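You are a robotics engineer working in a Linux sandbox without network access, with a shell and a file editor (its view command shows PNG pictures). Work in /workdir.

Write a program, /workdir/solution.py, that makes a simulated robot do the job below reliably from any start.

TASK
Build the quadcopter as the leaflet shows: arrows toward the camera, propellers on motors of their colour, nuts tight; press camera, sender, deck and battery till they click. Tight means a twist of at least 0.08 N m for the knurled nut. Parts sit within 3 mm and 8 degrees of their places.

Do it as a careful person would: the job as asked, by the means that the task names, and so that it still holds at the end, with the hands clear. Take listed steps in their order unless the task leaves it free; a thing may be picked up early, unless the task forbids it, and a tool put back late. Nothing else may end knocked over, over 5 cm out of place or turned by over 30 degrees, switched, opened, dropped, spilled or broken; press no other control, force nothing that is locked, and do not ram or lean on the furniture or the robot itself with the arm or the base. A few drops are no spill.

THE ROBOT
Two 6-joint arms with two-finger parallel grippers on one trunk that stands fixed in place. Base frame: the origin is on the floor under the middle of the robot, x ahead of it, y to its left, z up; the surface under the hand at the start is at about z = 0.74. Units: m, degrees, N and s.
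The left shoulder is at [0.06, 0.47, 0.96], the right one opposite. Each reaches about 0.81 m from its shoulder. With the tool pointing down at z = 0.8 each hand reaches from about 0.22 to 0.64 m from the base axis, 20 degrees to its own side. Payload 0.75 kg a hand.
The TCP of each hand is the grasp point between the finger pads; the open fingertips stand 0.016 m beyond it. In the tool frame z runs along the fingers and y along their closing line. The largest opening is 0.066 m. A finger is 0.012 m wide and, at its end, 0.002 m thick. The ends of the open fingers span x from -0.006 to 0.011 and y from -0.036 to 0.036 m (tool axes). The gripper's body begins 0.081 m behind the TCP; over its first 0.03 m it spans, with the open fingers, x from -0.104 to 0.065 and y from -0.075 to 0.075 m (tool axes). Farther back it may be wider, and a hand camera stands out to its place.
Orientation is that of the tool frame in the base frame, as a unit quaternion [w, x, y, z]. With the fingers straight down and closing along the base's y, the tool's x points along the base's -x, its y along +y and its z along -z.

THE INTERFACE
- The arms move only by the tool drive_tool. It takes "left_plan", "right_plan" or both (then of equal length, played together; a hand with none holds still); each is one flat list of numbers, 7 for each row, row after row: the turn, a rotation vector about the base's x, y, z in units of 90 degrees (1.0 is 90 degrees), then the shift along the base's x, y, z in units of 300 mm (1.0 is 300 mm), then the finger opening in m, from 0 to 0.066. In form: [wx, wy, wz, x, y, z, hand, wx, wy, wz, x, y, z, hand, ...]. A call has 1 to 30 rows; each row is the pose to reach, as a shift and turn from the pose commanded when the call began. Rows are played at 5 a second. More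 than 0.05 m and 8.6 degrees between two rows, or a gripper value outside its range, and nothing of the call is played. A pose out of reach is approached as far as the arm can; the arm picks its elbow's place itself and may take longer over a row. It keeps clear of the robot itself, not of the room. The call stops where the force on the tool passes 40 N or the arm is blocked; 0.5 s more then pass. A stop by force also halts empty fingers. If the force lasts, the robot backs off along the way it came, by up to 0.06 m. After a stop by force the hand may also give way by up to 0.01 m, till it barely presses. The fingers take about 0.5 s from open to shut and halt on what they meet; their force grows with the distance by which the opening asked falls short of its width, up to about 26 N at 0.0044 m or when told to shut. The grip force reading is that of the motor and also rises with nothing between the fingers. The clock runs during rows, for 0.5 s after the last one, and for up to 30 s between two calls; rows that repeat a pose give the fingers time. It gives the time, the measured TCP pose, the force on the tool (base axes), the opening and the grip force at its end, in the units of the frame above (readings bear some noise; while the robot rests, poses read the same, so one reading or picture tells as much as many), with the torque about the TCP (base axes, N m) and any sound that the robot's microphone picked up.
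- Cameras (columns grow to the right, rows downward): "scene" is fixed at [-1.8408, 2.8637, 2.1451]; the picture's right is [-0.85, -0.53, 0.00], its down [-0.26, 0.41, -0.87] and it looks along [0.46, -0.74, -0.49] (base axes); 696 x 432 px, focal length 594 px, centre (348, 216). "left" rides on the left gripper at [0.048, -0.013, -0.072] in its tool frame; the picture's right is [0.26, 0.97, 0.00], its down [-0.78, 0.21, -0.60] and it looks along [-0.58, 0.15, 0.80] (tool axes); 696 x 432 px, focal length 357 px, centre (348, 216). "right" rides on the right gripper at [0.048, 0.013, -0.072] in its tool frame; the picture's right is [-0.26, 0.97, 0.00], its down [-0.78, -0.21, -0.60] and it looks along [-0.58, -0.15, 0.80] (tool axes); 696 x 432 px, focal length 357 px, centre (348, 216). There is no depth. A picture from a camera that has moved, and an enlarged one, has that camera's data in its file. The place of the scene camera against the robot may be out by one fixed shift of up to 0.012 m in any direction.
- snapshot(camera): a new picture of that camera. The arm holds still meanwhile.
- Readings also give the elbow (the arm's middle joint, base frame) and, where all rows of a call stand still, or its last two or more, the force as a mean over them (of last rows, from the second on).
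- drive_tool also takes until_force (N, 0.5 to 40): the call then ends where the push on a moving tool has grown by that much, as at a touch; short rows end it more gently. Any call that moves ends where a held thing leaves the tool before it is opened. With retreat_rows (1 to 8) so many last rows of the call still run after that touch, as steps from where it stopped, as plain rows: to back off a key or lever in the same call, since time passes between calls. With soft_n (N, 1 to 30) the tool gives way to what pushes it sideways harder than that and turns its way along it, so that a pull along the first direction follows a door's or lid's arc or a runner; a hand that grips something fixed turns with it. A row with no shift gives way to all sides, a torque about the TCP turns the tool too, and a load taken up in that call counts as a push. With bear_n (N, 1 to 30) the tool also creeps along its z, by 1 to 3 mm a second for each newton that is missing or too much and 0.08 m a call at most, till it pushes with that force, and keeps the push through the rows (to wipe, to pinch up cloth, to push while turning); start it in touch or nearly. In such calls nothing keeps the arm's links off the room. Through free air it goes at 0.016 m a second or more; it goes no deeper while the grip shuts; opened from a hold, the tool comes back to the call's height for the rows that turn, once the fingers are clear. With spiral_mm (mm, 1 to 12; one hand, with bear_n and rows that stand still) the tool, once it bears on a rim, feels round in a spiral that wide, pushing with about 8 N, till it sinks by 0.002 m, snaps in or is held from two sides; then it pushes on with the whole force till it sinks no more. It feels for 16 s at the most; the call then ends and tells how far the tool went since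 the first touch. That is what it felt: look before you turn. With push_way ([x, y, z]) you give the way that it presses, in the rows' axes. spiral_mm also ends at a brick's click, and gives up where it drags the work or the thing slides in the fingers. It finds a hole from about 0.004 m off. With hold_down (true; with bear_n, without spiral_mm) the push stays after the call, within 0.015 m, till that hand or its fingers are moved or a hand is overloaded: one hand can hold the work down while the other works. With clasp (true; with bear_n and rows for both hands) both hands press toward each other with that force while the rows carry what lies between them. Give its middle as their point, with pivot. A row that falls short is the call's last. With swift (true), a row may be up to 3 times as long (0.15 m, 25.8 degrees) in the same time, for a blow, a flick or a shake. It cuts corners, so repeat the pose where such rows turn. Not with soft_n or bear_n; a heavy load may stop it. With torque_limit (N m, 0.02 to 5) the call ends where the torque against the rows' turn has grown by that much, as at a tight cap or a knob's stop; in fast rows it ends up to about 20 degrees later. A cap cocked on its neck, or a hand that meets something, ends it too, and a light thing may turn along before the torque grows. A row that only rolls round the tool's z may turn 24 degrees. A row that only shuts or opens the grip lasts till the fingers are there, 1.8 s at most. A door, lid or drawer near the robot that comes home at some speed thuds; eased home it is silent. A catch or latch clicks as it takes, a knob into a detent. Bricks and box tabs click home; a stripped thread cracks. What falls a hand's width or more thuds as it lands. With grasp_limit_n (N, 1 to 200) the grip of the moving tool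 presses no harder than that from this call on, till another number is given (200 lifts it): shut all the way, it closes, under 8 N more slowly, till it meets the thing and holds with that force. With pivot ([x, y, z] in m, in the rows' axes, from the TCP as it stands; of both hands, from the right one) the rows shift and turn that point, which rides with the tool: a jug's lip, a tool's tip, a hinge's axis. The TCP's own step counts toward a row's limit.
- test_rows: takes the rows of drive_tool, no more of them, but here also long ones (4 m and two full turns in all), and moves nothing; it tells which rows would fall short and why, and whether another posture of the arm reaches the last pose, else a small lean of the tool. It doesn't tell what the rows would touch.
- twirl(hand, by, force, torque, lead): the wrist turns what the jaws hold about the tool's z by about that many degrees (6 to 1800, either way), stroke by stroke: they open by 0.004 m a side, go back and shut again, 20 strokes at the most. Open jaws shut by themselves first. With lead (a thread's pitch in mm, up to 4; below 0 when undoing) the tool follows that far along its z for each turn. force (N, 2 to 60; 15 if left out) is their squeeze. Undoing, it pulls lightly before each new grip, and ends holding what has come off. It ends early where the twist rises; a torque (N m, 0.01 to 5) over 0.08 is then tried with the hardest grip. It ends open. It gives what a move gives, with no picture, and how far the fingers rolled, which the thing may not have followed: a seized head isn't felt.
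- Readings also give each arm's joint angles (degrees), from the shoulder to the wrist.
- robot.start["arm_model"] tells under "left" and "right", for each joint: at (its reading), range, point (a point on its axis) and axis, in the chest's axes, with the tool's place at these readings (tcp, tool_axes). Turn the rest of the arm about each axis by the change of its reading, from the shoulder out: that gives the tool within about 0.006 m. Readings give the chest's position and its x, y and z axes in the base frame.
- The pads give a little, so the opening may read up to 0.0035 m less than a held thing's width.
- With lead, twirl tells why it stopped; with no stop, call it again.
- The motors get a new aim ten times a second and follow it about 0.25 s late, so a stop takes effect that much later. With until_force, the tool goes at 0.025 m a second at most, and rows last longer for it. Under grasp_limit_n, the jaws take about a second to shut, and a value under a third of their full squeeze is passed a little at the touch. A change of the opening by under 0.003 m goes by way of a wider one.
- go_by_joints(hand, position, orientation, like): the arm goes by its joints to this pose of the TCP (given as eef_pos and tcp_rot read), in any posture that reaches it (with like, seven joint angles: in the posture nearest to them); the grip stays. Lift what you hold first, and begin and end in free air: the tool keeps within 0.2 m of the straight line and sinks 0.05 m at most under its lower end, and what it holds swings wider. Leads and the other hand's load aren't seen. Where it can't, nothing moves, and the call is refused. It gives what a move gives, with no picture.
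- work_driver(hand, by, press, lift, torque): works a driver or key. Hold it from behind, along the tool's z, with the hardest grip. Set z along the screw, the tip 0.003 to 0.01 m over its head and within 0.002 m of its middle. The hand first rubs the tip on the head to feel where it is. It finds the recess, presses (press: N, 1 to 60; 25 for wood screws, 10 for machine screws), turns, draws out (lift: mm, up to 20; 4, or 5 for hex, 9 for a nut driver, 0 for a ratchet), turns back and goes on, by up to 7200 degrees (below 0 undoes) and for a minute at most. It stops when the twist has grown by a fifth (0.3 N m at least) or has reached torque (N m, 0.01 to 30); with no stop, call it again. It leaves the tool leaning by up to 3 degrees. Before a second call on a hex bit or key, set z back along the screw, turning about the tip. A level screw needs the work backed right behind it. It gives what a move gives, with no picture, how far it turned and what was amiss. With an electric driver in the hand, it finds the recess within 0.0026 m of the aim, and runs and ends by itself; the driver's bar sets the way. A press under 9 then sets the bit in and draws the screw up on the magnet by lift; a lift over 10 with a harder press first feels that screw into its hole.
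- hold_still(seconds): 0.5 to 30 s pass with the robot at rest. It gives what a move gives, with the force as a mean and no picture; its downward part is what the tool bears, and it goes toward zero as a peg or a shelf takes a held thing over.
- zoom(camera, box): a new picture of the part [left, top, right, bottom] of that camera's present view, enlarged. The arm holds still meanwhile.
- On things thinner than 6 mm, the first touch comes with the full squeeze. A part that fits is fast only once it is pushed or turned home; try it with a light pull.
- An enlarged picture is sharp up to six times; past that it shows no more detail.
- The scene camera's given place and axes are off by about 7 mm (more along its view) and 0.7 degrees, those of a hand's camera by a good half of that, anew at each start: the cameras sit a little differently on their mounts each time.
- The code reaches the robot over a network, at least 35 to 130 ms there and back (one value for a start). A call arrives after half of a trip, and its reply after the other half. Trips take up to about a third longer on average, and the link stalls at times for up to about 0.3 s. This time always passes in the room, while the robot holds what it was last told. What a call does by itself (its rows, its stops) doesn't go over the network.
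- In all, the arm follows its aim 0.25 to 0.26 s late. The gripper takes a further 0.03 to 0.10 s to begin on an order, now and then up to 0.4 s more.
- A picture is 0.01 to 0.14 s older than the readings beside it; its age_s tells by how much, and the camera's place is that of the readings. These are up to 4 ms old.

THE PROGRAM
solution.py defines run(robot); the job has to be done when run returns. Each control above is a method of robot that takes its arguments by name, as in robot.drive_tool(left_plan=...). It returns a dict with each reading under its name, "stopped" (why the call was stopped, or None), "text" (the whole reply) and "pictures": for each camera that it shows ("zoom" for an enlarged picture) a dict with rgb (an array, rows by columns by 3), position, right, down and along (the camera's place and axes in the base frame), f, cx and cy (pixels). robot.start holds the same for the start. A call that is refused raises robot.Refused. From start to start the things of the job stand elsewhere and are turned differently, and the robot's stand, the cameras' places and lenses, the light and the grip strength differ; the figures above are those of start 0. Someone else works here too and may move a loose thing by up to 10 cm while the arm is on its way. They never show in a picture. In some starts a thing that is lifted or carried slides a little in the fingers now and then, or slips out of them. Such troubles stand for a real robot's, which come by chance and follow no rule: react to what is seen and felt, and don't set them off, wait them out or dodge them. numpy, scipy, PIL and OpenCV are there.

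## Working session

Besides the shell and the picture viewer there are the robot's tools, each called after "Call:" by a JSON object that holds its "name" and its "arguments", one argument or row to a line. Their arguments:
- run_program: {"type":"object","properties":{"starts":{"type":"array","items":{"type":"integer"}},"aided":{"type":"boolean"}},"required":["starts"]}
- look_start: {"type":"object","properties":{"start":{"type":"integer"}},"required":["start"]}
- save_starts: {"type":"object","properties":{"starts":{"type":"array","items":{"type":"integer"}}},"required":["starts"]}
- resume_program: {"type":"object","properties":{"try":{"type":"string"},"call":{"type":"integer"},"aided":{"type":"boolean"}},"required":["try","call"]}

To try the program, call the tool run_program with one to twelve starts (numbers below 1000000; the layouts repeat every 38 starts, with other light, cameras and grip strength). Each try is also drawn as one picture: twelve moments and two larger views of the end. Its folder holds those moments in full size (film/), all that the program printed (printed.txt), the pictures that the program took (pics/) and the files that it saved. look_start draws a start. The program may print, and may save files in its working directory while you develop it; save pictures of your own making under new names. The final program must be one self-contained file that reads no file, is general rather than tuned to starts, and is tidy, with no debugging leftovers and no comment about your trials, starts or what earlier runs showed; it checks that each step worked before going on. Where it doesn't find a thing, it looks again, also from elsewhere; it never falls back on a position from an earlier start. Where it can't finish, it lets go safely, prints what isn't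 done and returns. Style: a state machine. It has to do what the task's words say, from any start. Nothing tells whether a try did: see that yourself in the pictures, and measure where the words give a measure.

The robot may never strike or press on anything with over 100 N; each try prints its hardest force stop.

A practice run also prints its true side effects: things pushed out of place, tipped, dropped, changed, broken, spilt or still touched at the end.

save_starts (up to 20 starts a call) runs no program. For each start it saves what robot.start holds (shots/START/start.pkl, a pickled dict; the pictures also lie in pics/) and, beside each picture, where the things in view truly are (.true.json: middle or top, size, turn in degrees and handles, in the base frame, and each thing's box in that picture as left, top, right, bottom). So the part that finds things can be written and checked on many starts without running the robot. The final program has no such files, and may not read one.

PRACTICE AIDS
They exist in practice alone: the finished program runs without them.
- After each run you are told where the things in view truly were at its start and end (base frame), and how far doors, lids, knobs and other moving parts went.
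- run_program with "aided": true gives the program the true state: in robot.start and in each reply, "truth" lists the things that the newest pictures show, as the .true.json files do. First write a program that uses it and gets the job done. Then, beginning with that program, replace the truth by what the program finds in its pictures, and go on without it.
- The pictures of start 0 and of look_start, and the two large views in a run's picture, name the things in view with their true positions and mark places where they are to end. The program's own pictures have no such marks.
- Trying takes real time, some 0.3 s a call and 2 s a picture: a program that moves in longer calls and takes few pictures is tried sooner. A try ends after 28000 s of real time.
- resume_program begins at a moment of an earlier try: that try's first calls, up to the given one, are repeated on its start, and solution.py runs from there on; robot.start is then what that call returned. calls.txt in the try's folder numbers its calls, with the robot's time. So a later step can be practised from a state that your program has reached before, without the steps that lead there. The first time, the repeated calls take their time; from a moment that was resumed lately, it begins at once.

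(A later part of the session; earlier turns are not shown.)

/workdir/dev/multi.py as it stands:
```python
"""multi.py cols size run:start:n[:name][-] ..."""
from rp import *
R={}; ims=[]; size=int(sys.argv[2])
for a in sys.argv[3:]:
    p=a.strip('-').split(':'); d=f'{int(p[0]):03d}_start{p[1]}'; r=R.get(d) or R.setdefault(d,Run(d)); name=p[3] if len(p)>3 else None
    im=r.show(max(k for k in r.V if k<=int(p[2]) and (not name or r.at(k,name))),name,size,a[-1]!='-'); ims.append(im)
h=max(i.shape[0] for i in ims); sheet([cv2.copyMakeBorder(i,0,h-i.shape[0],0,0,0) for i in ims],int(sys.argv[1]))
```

Call:
{"name": "run_program", "arguments": {
  "starts": [55,56,58,59,62,64,66,68,72,73,105,79],
  "aided": true
}}

```text
start 55: the program ran to its end; ended at 1497 s after 1184 calls; force stops 0; side effects: none; picture: runs/026_start55/film.png
truly, at the start (base frame, m): quadcopter frame middle [0.485, -0.102, 0.763], turned -93.0 degrees; red power board middle [0.36, 0.115, 0.754], turned 0.0 degrees; orange stack spacer middle [0.43, 0.115, 0.753], turned -90.0 degrees; blue flight board middle [0.5, 0.115, 0.754], turned -90.0 degrees; purple standoff middle [0.348, 0.375, 0.754], turned 173.0 degrees; purple standoff middle [0.397, 0.334, 0.754], turned 24.0 degrees; purple standoff middle [0.455, 0.154, 0.758], turned -20.0 degrees; blue propeller middle [0.356, -0.43, 0.756], turned -84.0 degrees; green propeller middle [0.488, -0.43, 0.756], turned -95.0 degrees; blue propeller middle [0.554, -0.43, 0.756], turned -86.0 degrees; green propeller middle [0.422, -0.43, 0.756], turned -97.0 degrees; silver video sender middle [0.434, 0.379, 0.762], turned 180.0 degrees; top deck middle [0.51, 0.26, 0.757], turned -90.0 degrees; yellow flight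 battery middle [0.52, 0.185, 0.759], turned -90.0 degrees; knurled nut middle [0.367, -0.235, 0.746], turned -73.0 degrees; knurled nut middle [0.564, -0.311, 0.75], turned -30.0 degrees
truly, at the end (base frame, m): quadcopter frame middle [0.366, -0.152, 0.763], turned -101.0 degrees; red power board middle [0.365, -0.151, 0.754], turned -101.0 degrees; purple standoff middle [0.324, -0.126, 0.765], turned -176.0 degrees; purple standoff middle [0.407, -0.177, 0.765], turned -39.0 degrees; purple standoff middle [0.317, -0.159, 0.765], turned 131.0 degrees; blue propeller middle [0.43, -0.248, 0.774], turned -101.0 degrees; green propeller middle [0.462, -0.087, 0.774], turned -101.0 degrees; blue propeller middle [0.301, -0.055, 0.774], turned -100.0 degrees; green propeller middle [0.27, -0.216, 0.774], turned -99.0 degrees; white flight camera middle [0.298, -0.138, 0.761], turned -101.0 degrees; silver video sender middle [0.428, -0.164, 0.773], turned 79.0 degrees; top deck middle [0.366, -0.152, 0.785], turned -101.0 degrees; yellow flight battery middle [0.366, -0.152, 0.797], turned 79.0 degrees; knurled nut middle [0.269, -0.216, 0.784], turned -61.0 degrees; knurled nut middle [0.43, -0.248, 0.784], turned -19.0 degrees; knurled nut middle [0.301, -0.055, 0.784], turned 22.0 degrees
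left 0 2982s cpu 214

start 56: the program ran to its end; ended at 1189 s after 1042 calls; force stops 0; side effects: none; picture: runs/026_start56/film.png
truly, at the start (base frame, m): quadcopter frame middle [0.475, -0.11, 0.763], turned -90.0 degrees; red power board middle [0.36, 0.115, 0.754], turned 0.0 degrees; orange stack spacer middle [0.43, 0.115, 0.753], turned -90.0 degrees; blue flight board middle [0.5, 0.115, 0.754], turned -90.0 degrees; purple standoff middle [0.412, 0.349, 0.754], turned -147.0 degrees; purple standoff middle [0.568, 0.068, 0.758], turned 37.0 degrees; purple standoff middle [0.52, 0.154, 0.758], turned -25.0 degrees; purple standoff middle [0.485, 0.044, 0.754], turned 136.0 degrees; blue propeller middle [0.36, -0.477, 0.756], turned -76.0 degrees; green propeller middle [0.49, -0.459, 0.756], turned -87.0 degrees; blue propeller middle [0.556, -0.45, 0.756], turned -78.0 degrees; green propeller middle [0.425, -0.468, 0.756], turned -89.0 degrees; white flight camera middle [0.296, -0.18, 0.75], turned 75.0 degrees; silver video sender middle [0.396, 0.023, 0.762], turned -153.0 degrees; top deck middle [0.51, 0.26, 0.757], turned -90.0 degrees; yellow flight battery middle [0.286, 0.185, 0.755], turned 178.0 degrees
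truly, at the end (base frame, m): quadcopter frame middle [0.379, -0.062, 0.763], turned -2.0 degrees; red power board middle [0.379, -0.062, 0.754], turned -2.0 degrees; orange stack spacer middle [0.379, -0.062, 0.759], turned -92.0 degrees; blue flight board middle [0.379, -0.061, 0.765], turned -2.0 degrees; purple standoff middle [0.363, -0.015, 0.765], turned -117.0 degrees; purple standoff middle [0.361, -0.107, 0.765], turned 114.0 degrees; blue propeller middle [0.294, -0.141, 0.774], turned -1.0 degrees; green propeller middle [0.458, -0.146, 0.774], turned -2.0 degrees; blue propeller middle [0.463, 0.018, 0.774], turned -1.0 degrees; green propeller middle [0.3, 0.023, 0.774], turned -1.0 degrees; white flight camera middle [0.377, -0.131, 0.761], turned -1.0 degrees; silver video sender middle [0.381, 0.002, 0.773], turned -2.0 degrees; top deck middle [0.379, -0.062, 0.785], turned 178.0 degrees; yellow flight battery middle [0.379, -0.062, 0.797], turned 178.0 degrees; knurled nut middle [0.463, 0.018, 0.784], turned -33.0 degrees; knurled nut middle [0.294, -0.141, 0.784], turned 139.0 degrees
left 0 2555s cpu 149

start 58: the program ran to its end; ended at 1125 s after 928 calls; force stops 0; side effects: none; picture: runs/026_start58/film.png
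truly, at the start (base frame, m): quadcopter frame middle [0.501, -0.026, 0.763], turned 27.0 degrees; red power board middle [0.36, 0.215, 0.754], turned 0.0 degrees; orange stack spacer middle [0.43, 0.215, 0.753], turned -90.0 degrees; blue flight board middle [0.5, 0.215, 0.754], turned -90.0 degrees; purple standoff middle [0.591, 0.373, 0.758], turned -38.0 degrees; purple standoff middle [0.649, 0.241, 0.754], turned -149.0 degrees; blue propeller middle [0.372, -0.339, 0.756], turned -87.0 degrees; green propeller middle [0.504, -0.346, 0.756], turned -98.0 degrees; blue propeller middle [0.57, -0.35, 0.756], turned -89.0 degrees; green propeller middle [0.438, -0.342, 0.756], turned -100.0 degrees; white flight camera middle [0.456, 0.283, 0.754], turned 22.0 degrees; silver video sender middle [0.332, 0.098, 0.762], turned -95.0 degrees; top deck middle [0.333, 0.484, 0.746], turned -124.0 degrees; yellow flight battery middle [0.52, 0.285, 0.759], turned -90.0 degrees; knurled nut middle [0.413, -0.199, 0.75], turned 178.0 degrees; knurled nut middle [0.433, -0.25, 0.75], turned 84.0 degrees
truly, at the end (base frame, m): quadcopter frame middle [0.354, -0.023, 0.763], turned 86.0 degrees; red power board middle [0.354, -0.023, 0.754], turned 86.0 degrees; orange stack spacer middle [0.354, -0.023, 0.759], turned 176.0 degrees; blue flight board middle [0.354, -0.024, 0.765], turned 86.0 degrees; purple standoff middle [0.309, -0.003, 0.765], turned -143.0 degrees; purple standoff middle [0.401, -0.009, 0.765], turned 4.0 degrees; purple standoff middle [0.399, -0.044, 0.765], turned 121.0 degrees; blue propeller middle [0.278, 0.064, 0.774], turned -94.0 degrees; green propeller middle [0.441, 0.053, 0.774], turned 87.0 degrees; blue propeller middle [0.43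, -0.11, 0.774], turned -93.0 degrees; green propeller middle [0.267, -0.1, 0.774], turned -93.0 degrees; white flight camera middle [0.423, -0.028, 0.761], turned 86.0 degrees; silver video sender middle [0.29, -0.019, 0.773], turned 86.0 degrees; top deck middle [0.354, -0.023, 0.785], turned -94.0 degrees; yellow flight battery middle [0.354, -0.023, 0.797], turned -94.0 degrees; knurled nut middle [0.43, -0.111, 0.784], turned 129.0 degrees
left 0 2180s cpu 116

start 59: the program ran to its end; ended at 1196 s after 971 calls; force stops 0; side effects: none; picture: runs/026_start59/film.png
truly, at the start (base frame, m): quadcopter frame middle [0.536, 0.051, 0.763], turned -107.0 degrees; red power board middle [0.42, 0.275, 0.754], turned 1.0 degrees; orange stack spacer middle [0.49, 0.277, 0.753], turned -89.0 degrees; blue flight board middle [0.56, 0.279, 0.754], turned -89.0 degrees; purple standoff middle [0.343, 0.262, 0.754], turned 102.0 degrees; purple standoff middle [0.462, 0.528, 0.754], turned 61.0 degrees; purple standoff middle [0.604, 0.283, 0.758], turned -107.0 degrees; blue propeller middle [0.401, -0.28, 0.756], turned -84.0 degrees; green propeller middle [0.533, -0.28, 0.756], turned -95.0 degrees; blue propeller middle [0.599, -0.28, 0.756], turned -86.0 degrees; green propeller middle [0.467, -0.28, 0.756], turned -97.0 degrees; silver video sender middle [0.38, 0.105, 0.762], turned -127.0 degrees; top deck middle [0.566, 0.424, 0.757], turned -89.0 degrees; yellow flight battery middle [0.578, 0.349, 0.759], turned -89.0 degrees; knurled nut middle [0.7, -0.223, 0.746], turned 138.0 degrees; knurled nut middle [0.502, -0.138, 0.75], turned 145.0 degrees
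truly, at the end (base frame, m): quadcopter frame middle [0.452, 0.033, 0.763], turned 27.0 degrees; red power board middle [0.453, 0.033, 0.754], turned 27.0 degrees; orange stack spacer middle [0.452, 0.034, 0.759], turned -63.0 degrees; blue flight board middle [0.453, 0.033, 0.765], turned 26.0 degrees; purple standoff middle [0.417, 0.067, 0.765], turned -157.0 degrees; purple standoff middle [0.458, -0.015, 0.765], turned 57.0 degrees; blue propeller middle [0.489, 0.143, 0.774], turned -153.0 degrees; green propeller middle [0.342, 0.07, 0.774], turned -154.0 degrees; blue propeller middle [0.416, -0.077, 0.774], turned 27.0 degrees; green propeller middle [0.562, -0.003, 0.774], turned 27.0 degrees; white flight camera middle [0.483, -0.028, 0.761], turned 27.0 degrees; silver video sender middle [0.424, 0.09, 0.773], turned 27.0 degrees; top deck middle [0.452, 0.033, 0.785], turned 27.0 degrees; yellow flight battery middle [0.452, 0.033, 0.797], turned -153.0 degrees; knurled nut middle [0.489, 0.143, 0.784], turned -139.0 degrees; knurled nut middle [0.342, 0.07, 0.784], turned -58.0 degrees
left 0 2392s cpu 138

start 62: the program ran to its end; ended at 1374 s after 1117 calls; force stops 0; side effects: none; picture: runs/026_start62/film.png
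truly, at the start (base frame, m): quadcopter frame middle [0.492, 0.045, 0.763], turned -81.0 degrees; red power board middle [0.36, 0.265, 0.754], turned 0.0 degrees; orange stack spacer middle [0.43, 0.265, 0.753], turned -90.0 degrees; blue flight board middle [0.5, 0.265, 0.754], turned -90.0 degrees; purple standoff middle [0.337, 0.063, 0.754], turned 102.0 degrees; purple standoff middle [0.605, 0.185, 0.754], turned 149.0 degrees; purple standoff middle [0.613, 0.241, 0.754], turned 35.0 degrees; purple standoff middle [0.413, 0.348, 0.758], turned 11.0 degrees; blue propeller middle [0.356, -0.28, 0.756], turned -84.0 degrees; green propeller middle [0.488, -0.28, 0.756], turned -95.0 degrees; blue propeller middle [0.554, -0.28, 0.756], turned -86.0 degrees; green propeller middle [0.422, -0.28, 0.756], turned -97.0 degrees; silver video sender middle [0.481, 0.512, 0.762], turned -163.0 degrees; top deck middle [0.51, 0.41, 0.757], turned -90.0 degrees; yellow flight battery middle [0.55, 0.334, 0.759], turned -5.0 degrees; knurled nut middle [0.434, -0.097, 0.746], turned -142.0 degrees
truly, at the end (base frame, m): quadcopter frame middle [0.381, 0.01, 0.763], turned -4.0 degrees; red power board middle [0.381, 0.01, 0.754], turned -4.0 degrees; orange stack spacer middle [0.38, 0.01, 0.759], turned -3.0 degrees; blue flight board middle [0.38, 0.01, 0.765], turned -4.0 degrees; purple standoff middle [0.361, -0.034, 0.765], turned 109.0 degrees; purple standoff middle [0.366, 0.057, 0.765], turned 89.0 degrees; purple standoff middle [0.395, -0.037, 0.765], turned -12.0 degrees; blue propeller middle [0.294, -0.066, 0.774], turned 177.0 degrees; green propeller middle [0.304, 0.097, 0.774], turned -4.0 degrees; blue propeller middle [0.468, 0.087, 0.774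], turned -5.0 degrees; green propeller middle [0.458, -0.076, 0.774], turned -7.0 degrees; white flight camera middle [0.376, -0.059, 0.761], turned -3.0 degrees; silver video sender middle [0.385, 0.074, 0.773], turned 175.0 degrees; top deck middle [0.381, 0.01, 0.785], turned 176.0 degrees; yellow flight battery middle [0.381, 0.01, 0.797], turned -3.0 degrees; knurled nut middle [0.468, 0.087, 0.784], turned 68.0 degrees
left 0 2831s cpu 186

start 64: the program ran to its end; ended at 1273 s after 1036 calls; force stops 0; side effects: none; picture: runs/026_start64/film.png
truly, at the start (base frame, m): quadcopter frame middle [0.5, 0.022, 0.763], turned -2.0 degrees; red power board middle [0.36, 0.265, 0.754], turned 0.0 degrees; orange stack spacer middle [0.43, 0.265, 0.753], turned -90.0 degrees; blue flight board middle [0.5, 0.265, 0.754], turned -90.0 degrees; purple standoff middle [0.413, 0.381, 0.758], turned 42.0 degrees; purple standoff middle [0.464, 0.306, 0.758], turned -176.0 degrees; blue propeller middle [0.377, -0.306, 0.756], turned -84.0 degrees; green propeller middle [0.509, -0.306, 0.756], turned -95.0 degrees; blue propeller middle [0.575, -0.305, 0.756], turned -86.0 degrees; green propeller middle [0.443, -0.306, 0.756], turned -97.0 degrees; white flight camera middle [0.403, 0.323, 0.754], turned 100.0 degrees; silver video sender middle [0.577, 0.153, 0.762], turned 82.0 degrees; top deck middle [0.51, 0.41, 0.757], turned -90.0 degrees; yellow flight battery middle [0.569, 0.312, 0.759], turned 12.0 degrees; knurled nut middle [0.612, -0.234, 0.75], turned -135.0 degrees; knurled nut middle [0.348, -0.035, 0.746], turned -99.0 degrees
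truly, at the end (base frame, m): quadcopter frame middle [0.39, -0.018, 0.763], turned 7.0 degrees; red power board middle [0.39, -0.018, 0.754], turned 7.0 degrees; orange stack spacer middle [0.389, -0.018, 0.759], turned -83.0 degrees; blue flight board middle [0.39, -0.018, 0.765], turned 7.0 degrees; purple standoff middle [0.379, -0.065, 0.765], turned 29.0 degrees; purple standoff middle [0.368, 0.026, 0.765], turned 164.0 degrees; blue propeller middle [0.318, -0.109, 0.774], turned -173.0 degrees; green propeller middle [0.299, 0.054, 0.774], turned -172.0 degrees; blue propeller middle [0.462, 0.073, 0.774], turned 7.0 degrees; green propeller middle [0.481, -0.09, 0.774], turned -171.0 degrees; white flight camera middle [0.398, -0.086, 0.761], turned 6.0 degrees; silver video sender middle [0.382, 0.046, 0.773], turned 7.0 degrees; top deck middle [0.39, -0.018, 0.785], turned -173.0 degrees; yellow flight battery middle [0.39, -0.018, 0.797], turned 7.0 degrees; knurled nut middle [0.462, 0.073, 0.784], turned -58.0 degrees; knurled nut middle [0.318, -0.109, 0.784], turned 129.0 degrees
left 0 2572s cpu 149

start 66: the program ran to its end; ended at 1253 s after 977 calls; force stops 0; side effects: none; picture: runs/026_start66/film.png
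truly, at the start (base frame, m): quadcopter frame middle [0.489, -0.041, 0.763], turned -92.0 degrees; red power board middle [0.36, 0.215, 0.754], turned 0.0 degrees; orange stack spacer middle [0.43, 0.215, 0.753], turned -90.0 degrees; blue flight board middle [0.5, 0.215, 0.754], turned -90.0 degrees; purple standoff middle [0.318, 0.299, 0.758], turned 99.0 degrees; purple standoff middle [0.37, 0.44, 0.745], turned 180.0 degrees; purple standoff middle [0.347, 0.082, 0.754], turned -134.0 degrees; purple standoff middle [0.613, 0.18, 0.754], turned 98.0 degrees; blue propeller middle [0.358, -0.339, 0.756], turned -84.0 degrees; green propeller middle [0.49, -0.339, 0.756], turned -95.0 degrees; blue propeller middle [0.556, -0.339, 0.756], turned -86.0 degrees; green propeller middle [0.424, -0.339, 0.756], turned -97.0 degrees; white flight camera middle [0.423, 0.366, 0.754], turned 89.0 degrees; silver video sender middle [0.274, 0.346, 0.762], turned 86.0 degrees; top deck middle [0.51, 0.36, 0.757], turned -90.0 degrees; yellow flight battery middle [0.412, 0.29, 0.759], turned 87.0 degrees
truly, at the end (base frame, m): quadcopter frame middle [0.356, 0.011, 0.763], turned -87.0 degrees; red power board middle [0.356, 0.011, 0.754], turned -87.0 degrees; orange stack spacer middle [0.356, 0.012, 0.759], turned -177.0 degrees; blue flight board middle [0.356, 0.012, 0.765], turned -87.0 degrees; purple standoff middle [0.401, 0.031, 0.765], turned -126.0 degrees; purple standoff middle [0.309, 0.026, 0.765], turned 58.0 degrees; blue propeller middle [0.443, -0.065, 0.774], turned -87.0 degrees; green propeller middle [0.433, 0.098, 0.774], turned -87.0 degrees; blue propeller middle [0.269, 0.088, 0.774], turned -87.0 degrees; green propeller middle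 [0.279, -0.076, 0.774], turned -86.0 degrees; white flight camera middle [0.287, 0.007, 0.761], turned -87.0 degrees; silver video sender middle [0.42, 0.015, 0.773], turned -87.0 degrees; top deck middle [0.356, 0.011, 0.785], turned -87.0 degrees; yellow flight battery middle [0.356, 0.011, 0.797], turned 93.0 degrees; knurled nut middle [0.269, 0.088, 0.784], turned 86.0 degrees; knurled nut middle [0.279, -0.076, 0.784], turned 110.0 degrees
left 0 2437s cpu 154

start 68: the program ran to its end; ended at 1146 s after 1029 calls; force stops 0; side effects: none; picture: runs/026_start68/film.png
truly, at the start (base frame, m): quadcopter frame middle [0.508, 0.051, 0.763], turned 80.0 degrees; red power board middle [0.36, 0.265, 0.754], turned 0.0 degrees; orange stack spacer middle [0.43, 0.265, 0.753], turned -90.0 degrees; blue flight board middle [0.5, 0.265, 0.754], turned -90.0 degrees; purple standoff middle [0.578, 0.482, 0.754], turned -62.0 degrees; blue propeller middle [0.385, -0.298, 0.756], turned -84.0 degrees; green propeller middle [0.517, -0.298, 0.756], turned -95.0 degrees; blue propeller middle [0.583, -0.299, 0.756], turned -86.0 degrees; green propeller middle [0.451, -0.298, 0.756], turned -97.0 degrees; white flight camera middle [0.432, 0.346, 0.754], turned -25.0 degrees; silver video sender middle [0.442, 0.484, 0.762], turned 37.0 degrees; top deck middle [0.51, 0.41, 0.757], turned -90.0 degrees; yellow flight battery middle [0.573, 0.3, 0.759], turned 162.0 degrees; knurled nut middle [0.356, -0.009, 0.746], turned 151.0 degrees; knurled nut middle [0.457, -0.386, 0.75], turned -67.0 degrees; knurled nut middle [0.28, -0.305, 0.746], turned -90.0 degrees
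truly, at the end (base frame, m): quadcopter frame middle [0.413, -0.001, 0.763], turned 38.0 degrees; red power board middle [0.413, -0.001, 0.754], turned 38.0 degrees; orange stack spacer middle [0.413, -0.001, 0.759], turned -52.0 degrees; blue flight board middle [0.413, -0.001, 0.765], turned 38.0 degrees; purple standoff middle [0.371, 0.024, 0.765], turned -103.0 degrees; purple standoff middle [0.428, -0.048, 0.765], turned 148.0 degrees; blue propeller middle [0.399, -0.116, 0.774], turned 38.0 degrees; green propeller middle [0.297, 0.013, 0.774], turned -142.0 degrees; blue propeller middle [0.427, 0.114, 0.774], turned 39.0 degrees; green propeller middle [0.528, -0.015, 0.774], turned 38.0 degrees; white flight camera middle [0.455, -0.056, 0.761], turned 37.0 degrees; silver video sender middle [0.373, 0.049, 0.773], turned 39.0 degrees; top deck middle [0.413, -0.001, 0.785], turned -142.0 degrees; yellow flight battery middle [0.413, -0.001, 0.797], turned 38.0 degrees; knurled nut middle [0.298, 0.013, 0.784], turned 180.0 degrees; knurled nut middle [0.399, -0.116, 0.784], turned -99.0 degrees
left 0 2426s cpu 125

start 72: the program ran to its end; ended at 1231 s after 1038 calls; force stops 0; side effects: none; picture: runs/026_start72/film.png
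truly, at the start (base frame, m): quadcopter frame middle [0.532, -0.083, 0.763], turned 172.0 degrees; red power board middle [0.417, 0.179, 0.754], turned -3.0 degrees; orange stack spacer middle [0.486, 0.175, 0.753], turned -93.0 degrees; blue flight board middle [0.556, 0.171, 0.754], turned -93.0 degrees; purple standoff middle [0.422, 0.065, 0.754], turned 40.0 degrees; purple standoff middle [0.452, 0.295, 0.758], turned 24.0 degrees; purple standoff middle [0.64, 0.16, 0.758], turned -70.0 degrees; blue propeller middle [0.419, -0.389, 0.756], turned -83.0 degrees; green propeller middle [0.55, -0.387, 0.756], turned -94.0 degrees; blue propeller middle [0.616, -0.385, 0.756], turned -85.0 degrees; green propeller middle [0.484, -0.388, 0.756], turned -96.0 degrees; white flight camera middle [0.37, 0.029, 0.75], turned -164.0 degrees; silver video sender middle [0.372, 0.082, 0.762], turned 174.0 degrees; top deck middle [0.573, 0.305, 0.757], turned -55.0 degrees; yellow flight battery middle [0.394, 0.421, 0.755], turned 25.0 degrees; knurled nut middle [0.39, -0.022, 0.746], turned 10.0 degrees
truly, at the end (base frame, m): quadcopter frame middle [0.444, -0.019, 0.763], turned 16.0 degrees; red power board middle [0.445, -0.02, 0.754], turned 16.0 degrees; orange stack spacer middle [0.445, -0.02, 0.759], turned -74.0 degrees; blue flight board middle [0.444, -0.02, 0.765], turned 16.0 degrees; purple standoff middle [0.441, -0.069, 0.765], turned -176.0 degrees; purple standoff middle [0.415, 0.02, 0.765], turned 50.0 degrees; blue propeller middle [0.388, -0.12, 0.774], turned 15.0 degrees; green propeller middle [0.343, 0.037, 0.774], turned -165.0 degrees; blue propeller middle [0.501, 0.081, 0.774], turned 16.0 degrees; green propeller middle [0.546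, -0.076, 0.774], turned 16.0 degrees; white flight camera middle [0.463, -0.086, 0.761], turned 15.0 degrees; silver video sender middle [0.427, 0.042, 0.773], turned 18.0 degrees; top deck middle [0.444, -0.019, 0.785], turned -164.0 degrees; yellow flight battery middle [0.444, -0.019, 0.797], turned 16.0 degrees; knurled nut middle [0.545, -0.076, 0.784], turned 48.0 degrees; knurled nut middle [0.343, 0.037, 0.784], turned 127.0 degrees
left 0 2566s cpu 127

start 73: the program ran to its end; ended at 1234 s after 1015 calls; force stops 0; side effects: none; picture: runs/026_start73/film.png
truly, at the start (base frame, m): quadcopter frame middle [0.53, -0.111, 0.763], turned -79.0 degrees; red power board middle [0.41, 0.115, 0.754], turned 0.0 degrees; orange stack spacer middle [0.48, 0.115, 0.753], turned -90.0 degrees; blue flight board middle [0.55, 0.115, 0.754], turned -90.0 degrees; purple standoff middle [0.477, 0.153, 0.758], turned -96.0 degrees; purple standoff middle [0.348, 0.075, 0.754], turned 47.0 degrees; purple standoff middle [0.357, 0.027, 0.754], turned 28.0 degrees; blue propeller middle [0.395, -0.443, 0.756], turned -77.0 degrees; green propeller middle [0.526, -0.427, 0.756], turned -88.0 degrees; blue propeller middle [0.592, -0.419, 0.756], turned -79.0 degrees; green propeller middle [0.46, -0.435, 0.756], turned -90.0 degrees; white flight camera middle [0.331, 0.178, 0.75], turned 85.0 degrees; silver video sender middle [0.364, -0.034, 0.762], turned -16.0 degrees; top deck middle [0.56, 0.26, 0.757], turned -90.0 degrees; yellow flight battery middle [0.548, 0.173, 0.759], turned -83.0 degrees; knurled nut middle [0.621, -0.326, 0.75], turned -12.0 degrees
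truly, at the end (base frame, m): quadcopter frame middle [0.461, -0.158, 0.763], turned 87.0 degrees; red power board middle [0.461, -0.157, 0.754], turned 87.0 degrees; orange stack spacer middle [0.461, -0.157, 0.759], turned 177.0 degrees; blue flight board middle [0.461, -0.157, 0.765], turned 87.0 degrees; purple standoff middle [0.416, -0.138, 0.765], turned 30.0 degrees; purple standoff middle [0.508, -0.143, 0.765], turned -72.0 degrees; purple standoff middle [0.505, -0.178, 0.765], turned -69.0 degrees; purple standoff middle [0.413, -0.172, 0.765], turned -88.0 degrees; blue propeller middle [0.384, -0.071, 0.774], turned -93.0 degrees; green propeller middle [0.547, -0.08, 0.774], turned 87.0 degrees; blue propeller middle [0.538, -0.244, 0.774], turned -93.0 degrees; green propeller middle [0.374, -0.234, 0.774], turned 86.0 degrees; white flight camera middle [0.529, -0.162, 0.761], turned 86.0 degrees; silver video sender middle [0.397, -0.154, 0.773], turned 87.0 degrees; top deck middle [0.461, -0.158, 0.785], turned 87.0 degrees; yellow flight battery middle [0.461, -0.158, 0.797], turned 87.0 degrees
left 0 2433s cpu 118

start 105: the program ran to its end; ended at 1161 s after 948 calls; force stops 0; side effects: none; picture: runs/026_start105/film.png
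truly, at the start (base frame, m): quadcopter frame middle [0.464, 0.019, 0.763], turned 99.0 degrees; red power board middle [0.367, 0.219, 0.754], turned -2.0 degrees; orange stack spacer middle [0.437, 0.216, 0.753], turned -92.0 degrees; blue flight board middle [0.507, 0.213, 0.754], turned -92.0 degrees; purple standoff middle [0.267, 0.217, 0.754], turned 52.0 degrees; purple standoff middle [0.389, 0.449, 0.754], turned -59.0 degrees; blue propeller middle [0.362, -0.286, 0.756], turned -85.0 degrees; green propeller middle [0.494, -0.288, 0.756], turned -96.0 degrees; blue propeller middle [0.56, -0.288, 0.756], turned -87.0 degrees; green propeller middle [0.428, -0.287, 0.756], turned -98.0 degrees; white flight camera middle [0.303, -0.001, 0.75], turned -145.0 degrees; silver video sender middle [0.381, 0.402, 0.766], turned 54.0 degrees; top deck middle [0.523, 0.358, 0.757], turned -92.0 degrees; yellow flight battery middle [0.618, -0.012, 0.755], turned 0.0 degrees; knurled nut middle [0.607, -0.081, 0.746], turned -121.0 degrees; knurled nut middle [0.525, -0.163, 0.75], turned -87.0 degrees
truly, at the end (base frame, m): quadcopter frame middle [0.353, -0.018, 0.763], turned -4.0 degrees; red power board middle [0.353, -0.018, 0.754], turned -4.0 degrees; orange stack spacer middle [0.353, -0.018, 0.759], turned -94.0 degrees; blue flight board middle [0.353, -0.018, 0.765], turned -4.0 degrees; purple standoff middle [0.367, -0.065, 0.765], turned 180.0 degrees; purple standoff middle [0.333, -0.063, 0.765], turned -130.0 degrees; purple standoff middle [0.339, 0.03, 0.765], turned -33.0 degrees; blue propeller middle [0.265, -0.094, 0.774], turned 176.0 degrees; green propeller middle [0.277, 0.07, 0.774], turned 176.0 degrees; blue propeller middle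 [0.44, 0.058, 0.774], turned 175.0 degrees; green propeller middle [0.429, -0.105, 0.774], turned 176.0 degrees; white flight camera middle [0.348, -0.087, 0.761], turned -4.0 degrees; silver video sender middle [0.357, 0.046, 0.773], turned 175.0 degrees; top deck middle [0.353, -0.018, 0.785], turned 176.0 degrees; yellow flight battery middle [0.353, -0.018, 0.797], turned -4.0 degrees; knurled nut middle [0.44, 0.058, 0.784], turned -84.0 degrees
left 0 2362s cpu 149

start 79: the program ran to its end; ended at 1215 s after 979 calls; force stops 0; side effects: none; picture: runs/026_start79/film.png
truly, at the start (base frame, m): quadcopter frame middle [0.532, -0.113, 0.763], turned -91.0 degrees; red power board middle [0.41, 0.115, 0.754], turned 0.0 degrees; orange stack spacer middle [0.48, 0.115, 0.753], turned -90.0 degrees; blue flight board middle [0.55, 0.115, 0.754], turned -90.0 degrees; purple standoff middle [0.617, 0.144, 0.758], turned -45.0 degrees; purple standoff middle [0.492, 0.214, 0.758], turned 40.0 degrees; purple standoff middle [0.378, 0.252, 0.758], turned 36.0 degrees; purple standoff middle [0.417, 0.074, 0.758], turned 46.0 degrees; blue propeller middle [0.406, -0.43, 0.756], turned -84.0 degrees; green propeller middle [0.538, -0.43, 0.756], turned -95.0 degrees; blue propeller middle [0.604, -0.43, 0.756], turned -86.0 degrees; green propeller middle [0.472, -0.43, 0.756], turned -97.0 degrees; white flight camera middle [0.367, -0.024, 0.75], turned 152.0 degrees; top deck middle [0.592, 0.211, 0.75], turned 77.0 degrees; yellow flight battery middle [0.452, 0.382, 0.755], turned -22.0 degrees; knurled nut middle [0.339, -0.369, 0.746], turned 143.0 degrees
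truly, at the end (base frame, m): quadcopter frame middle [0.478, -0.152, 0.763], turned 88.0 degrees; red power board middle [0.478, -0.152, 0.754], turned 88.0 degrees; orange stack spacer middle [0.477, -0.152, 0.759], turned -92.0 degrees; blue flight board middle [0.478, -0.152, 0.765], turned 88.0 degrees; purple standoff middle [0.524, -0.137, 0.765], turned -9.0 degrees; purple standoff middle [0.523, -0.171, 0.765], turned 100.0 degrees; purple standoff middle [0.432, -0.134, 0.765], turned 118.0 degrees; purple standoff middle [0.431, -0.168, 0.765], turned 79.0 degrees; blue propeller middle [0.556, -0.237, 0.774], turned -91.0 degrees; green propeller middle [0.392, -0.231, 0.774], turned -92.0 degrees; blue propeller middle [0.399, -0.067, 0.774], turned 87.0 degrees; green propeller middle [0.563, -0.074, 0.774], turned -92.0 degrees; white flight camera middle [0.546, -0.155, 0.761], turned 89.0 degrees; silver video sender middle [0.414, -0.15, 0.773], turned 88.0 degrees; top deck middle [0.478, -0.152, 0.785], turned 88.0 degrees; yellow flight battery middle [0.478, -0.152, 0.797], turned 88.0 degrees
left 0 2600s cpu 172
```

```bash
cd /workdir/dev; for d in ../runs/026_*; do echo "== ${d#../runs/} $(grep -c ^MOVE $d/out.txt) moves, pull $(grep -c '^#.* pull' $d/out.txt) straighten $(grep -c '^#.* straighten' $d/out.txt) survey $(grep -c '^#.* survey' $d/out.txt) drag $(grep -c '^#.* drag' $d/out.txt)"; grep -B0 -A1 -E "^([A-Z_]+:|There is)" $d/out.txt | grep -v '^--' | paste - - | cut -c1-120; done | head -70
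```

```text
== 026_start105 28 moves, pull 0 straighten 0 survey 1 drag 1
== 026_start55 43 moves, pull 0 straighten 1 survey 1 drag 0
APPROACH: the nut is not where it was	#808 recover 2012s
APPROACH: the nut is not where it was	#821 recover 2040s
APPROACH: the nut is not where it was	#913 recover 2314s
APPROACH: the nut is not where it was	#926 recover 2341s
ALIGN: the frame is not where it was	#950 recover 2379s
== 026_start56 27 moves, pull 0 straighten 0 survey 1 drag 0
GRASP: the nut is not where it was	#737 recover 1710s
== 026_start58 20 moves, pull 1 straighten 0 survey 1 drag 0
== 026_start59 24 moves, pull 0 straighten 0 survey 1 drag 0
GRASP: the nut is not where it was	#850 recover 2071s
== 026_start62 24 moves, pull 0 straighten 3 survey 2 drag 0
APPROACH: the spacer is not where it was	#171 recover 607s
== 026_start64 25 moves, pull 0 straighten 2 survey 1 drag 0
APPROACH: the nut is not where it was	#882 recover 2188s
== 026_start66 28 moves, pull 0 straighten 0 survey 1 drag 0
== 026_start68 23 moves, pull 0 straighten 0 survey 1 drag 0
== 026_start72 25 moves, pull 0 straighten 0 survey 1 drag 0
== 026_start73 26 moves, pull 0 straighten 0 survey 1 drag 0
GRASP: the fingers did not get round the nut	#870 recover 2049s
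== 026_start79 29 moves, pull 0 straighten 0 survey 1 drag 0
APPROACH: the nut is not where it was	#828 recover 2181s
```

```bash
cd /workdir/dev; grep -E "^MOVE|^#.* (straighten|search)" ../runs/026_start55/out.txt | sed 's/  */ /g' | tail -34 | cut -c1-130; python multi.py 4 380 26:55:807 26:55:820 26:55:912 26:55:949 26:56:736 26:59:849 26:64:881 26:79:827 26:73:869 26:62:170
```

```text
MOVE blue propeller right cost 0.2 tilt 0 0 gaps 13.0 13.0 from [ 552.5 -431.7 753.6] to [311.3 -50.2 770.2] seat
MOVE green propeller right cost 0.2 tilt 0 0 gaps 13.0 13.0 from [ 420.9 -430.8 752.5] to [ 284.6 -213.9 769.2] seat
MOVE green propeller right cost 0.2 tilt 0 0 gaps 13.0 13.0 from [ 486.8 -431.1 752.7] to [472. -77.7 769.9] seat
MOVE nut right cost 0.0 tilt 0 0 gaps 13.0 13.0 from [ 633.1 -464.6 740.5] to [ 282.4 -216.2 783.3] seat
MOVE nut right cost 0.0 tilt 0 0 gaps 13.0 13.0 from [ 366.7 -235. 740.4] to [ 282.4 -216.2 783.3] seat
MOVE nut right cost 0.0 tilt 0 0 gaps 13.0 13.0 from [ 563.3 -312.5 744.2] to [ 440.6 -245.1 783.1] seat
MOVE nut right cost 0.4 tilt 5 5 gaps 13.0 13.0 from [278.8 -41.8 739.8] to [ 440.6 -245.1 783.1] seat
MOVE nut right cost 14.5 tilt 45 45 gaps 13.0 13.0 from [ 562.9 -320.5 752.1] to [390. 0. 740.] spot
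#809 search 2012s
MOVE nut right cost 0.0 tilt 0 0 gaps 13.0 13.0 from [ 560.6 -313.4 744.5] to [298.8 -59. 783. ] seat
MOVE nut right cost 14.6 tilt 50 40 gaps 13.0 13.0 from [ 562.8 -317. 752.2] to [ 362. -224. 740.] spot
#822 search 2041s
MOVE nut right cost 0.0 tilt 0 0 gaps 13.0 13.0 from [ 560.3 -313.3 744.3] to [302.2 -58.6 783. ] seat
MOVE nut right cost 15.1 tilt 35 55 gaps 13.0 13.0 from [ 635. -468.5 748.2] to [334. 28. 740.] spot
#914 search 2315s
MOVE nut right cost 0.0 tilt 0 1 gaps 13.0 13.0 from [ 633. -464.2 740.9] to [460.8 -88.9 782.1] seat
MOVE nut right cost 14.5 tilt 45 45 gaps 13.0 13.0 from [ 634.9 -460.4 748. ] to [348. 0. 740.] spot
#927 search 2341s
MOVE nut right cost 0.0 tilt 0 0 gaps 13.0 13.0 from [ 633.1 -464.2 740.7] to [ 445. -100.1 783. ] seat
#950 search 2379s
MOVE nut right cost 0.0 tilt 9 1 gaps 0.0 13.0 from [283.1 66.7 840.7] to [460.2 -86.6 783. ] seat
#977 straighten 2444s
MOVE battery left cost 4.3 tilt 1 0 gaps 13.0 13.0 from [521.8 184. 744.5] to [362. 0. 739.5] spot
MOVE battery right cost 0.3 tilt 2 0 gaps 13.0 13.0 from [363.4 2.1 738.1] to [ 365.9 -149.5 782.6] seat
MOVE battery right cost 10.4 tilt 45 45 gaps 13.0 13.0 from [362.1 2.7 767.6] to [389. -63.5 776.1] spot
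MOVE battery right cost 0.2 tilt 1 0 gaps 13.0 13.0 from [361.6 4.4 739.7] to [ 365.9 -149.5 782.6] seat
MOVE battery right cost 10.7 tilt 45 45 gaps 13.0 13.0 from [361.4 3.4 768.7] to [389. -63.5 776.1] spot
MOVE battery right cost 0.2 tilt 1 0 gaps 13.0 13.0 from [362.2 2.8 739.8] to [ 365.9 -149.5 782.6] seat
MOVE battery right cost 10.0 tilt 43 45 gaps 13.0 13.0 from [361.9 1.9 769.8] to [389. -63.5 776.1] spot
MOVE battery right cost 16.2 tilt 32 60 gaps 13.0 13.0 from [389.3 -65. 774.5] to [ 488. -224. 739.5] spot
MOVE battery right cost 14.9 tilt 46 45 gaps 13.0 13.0 from [364.5 -48.3 774.4] to [362. 0. 739.5] spot
MOVE battery right cost 0.3 tilt 2 0 gaps 13.0 13.0 from [361.7 5.4 737.1] to [ 365.4 -151.7 782.4] seat
MOVE battery right cost 10.1 tilt 43 45 gaps 13.0 13.0 from [362.7 -0.5 769.1] to [ 391.1 -322. 780.1] spot
MOVE battery right cost 0.2 tilt 1 0 gaps 13.0 13.0 from [362.9 1.4 740.2] to [ 365.4 -151.7 782.4] seat
```

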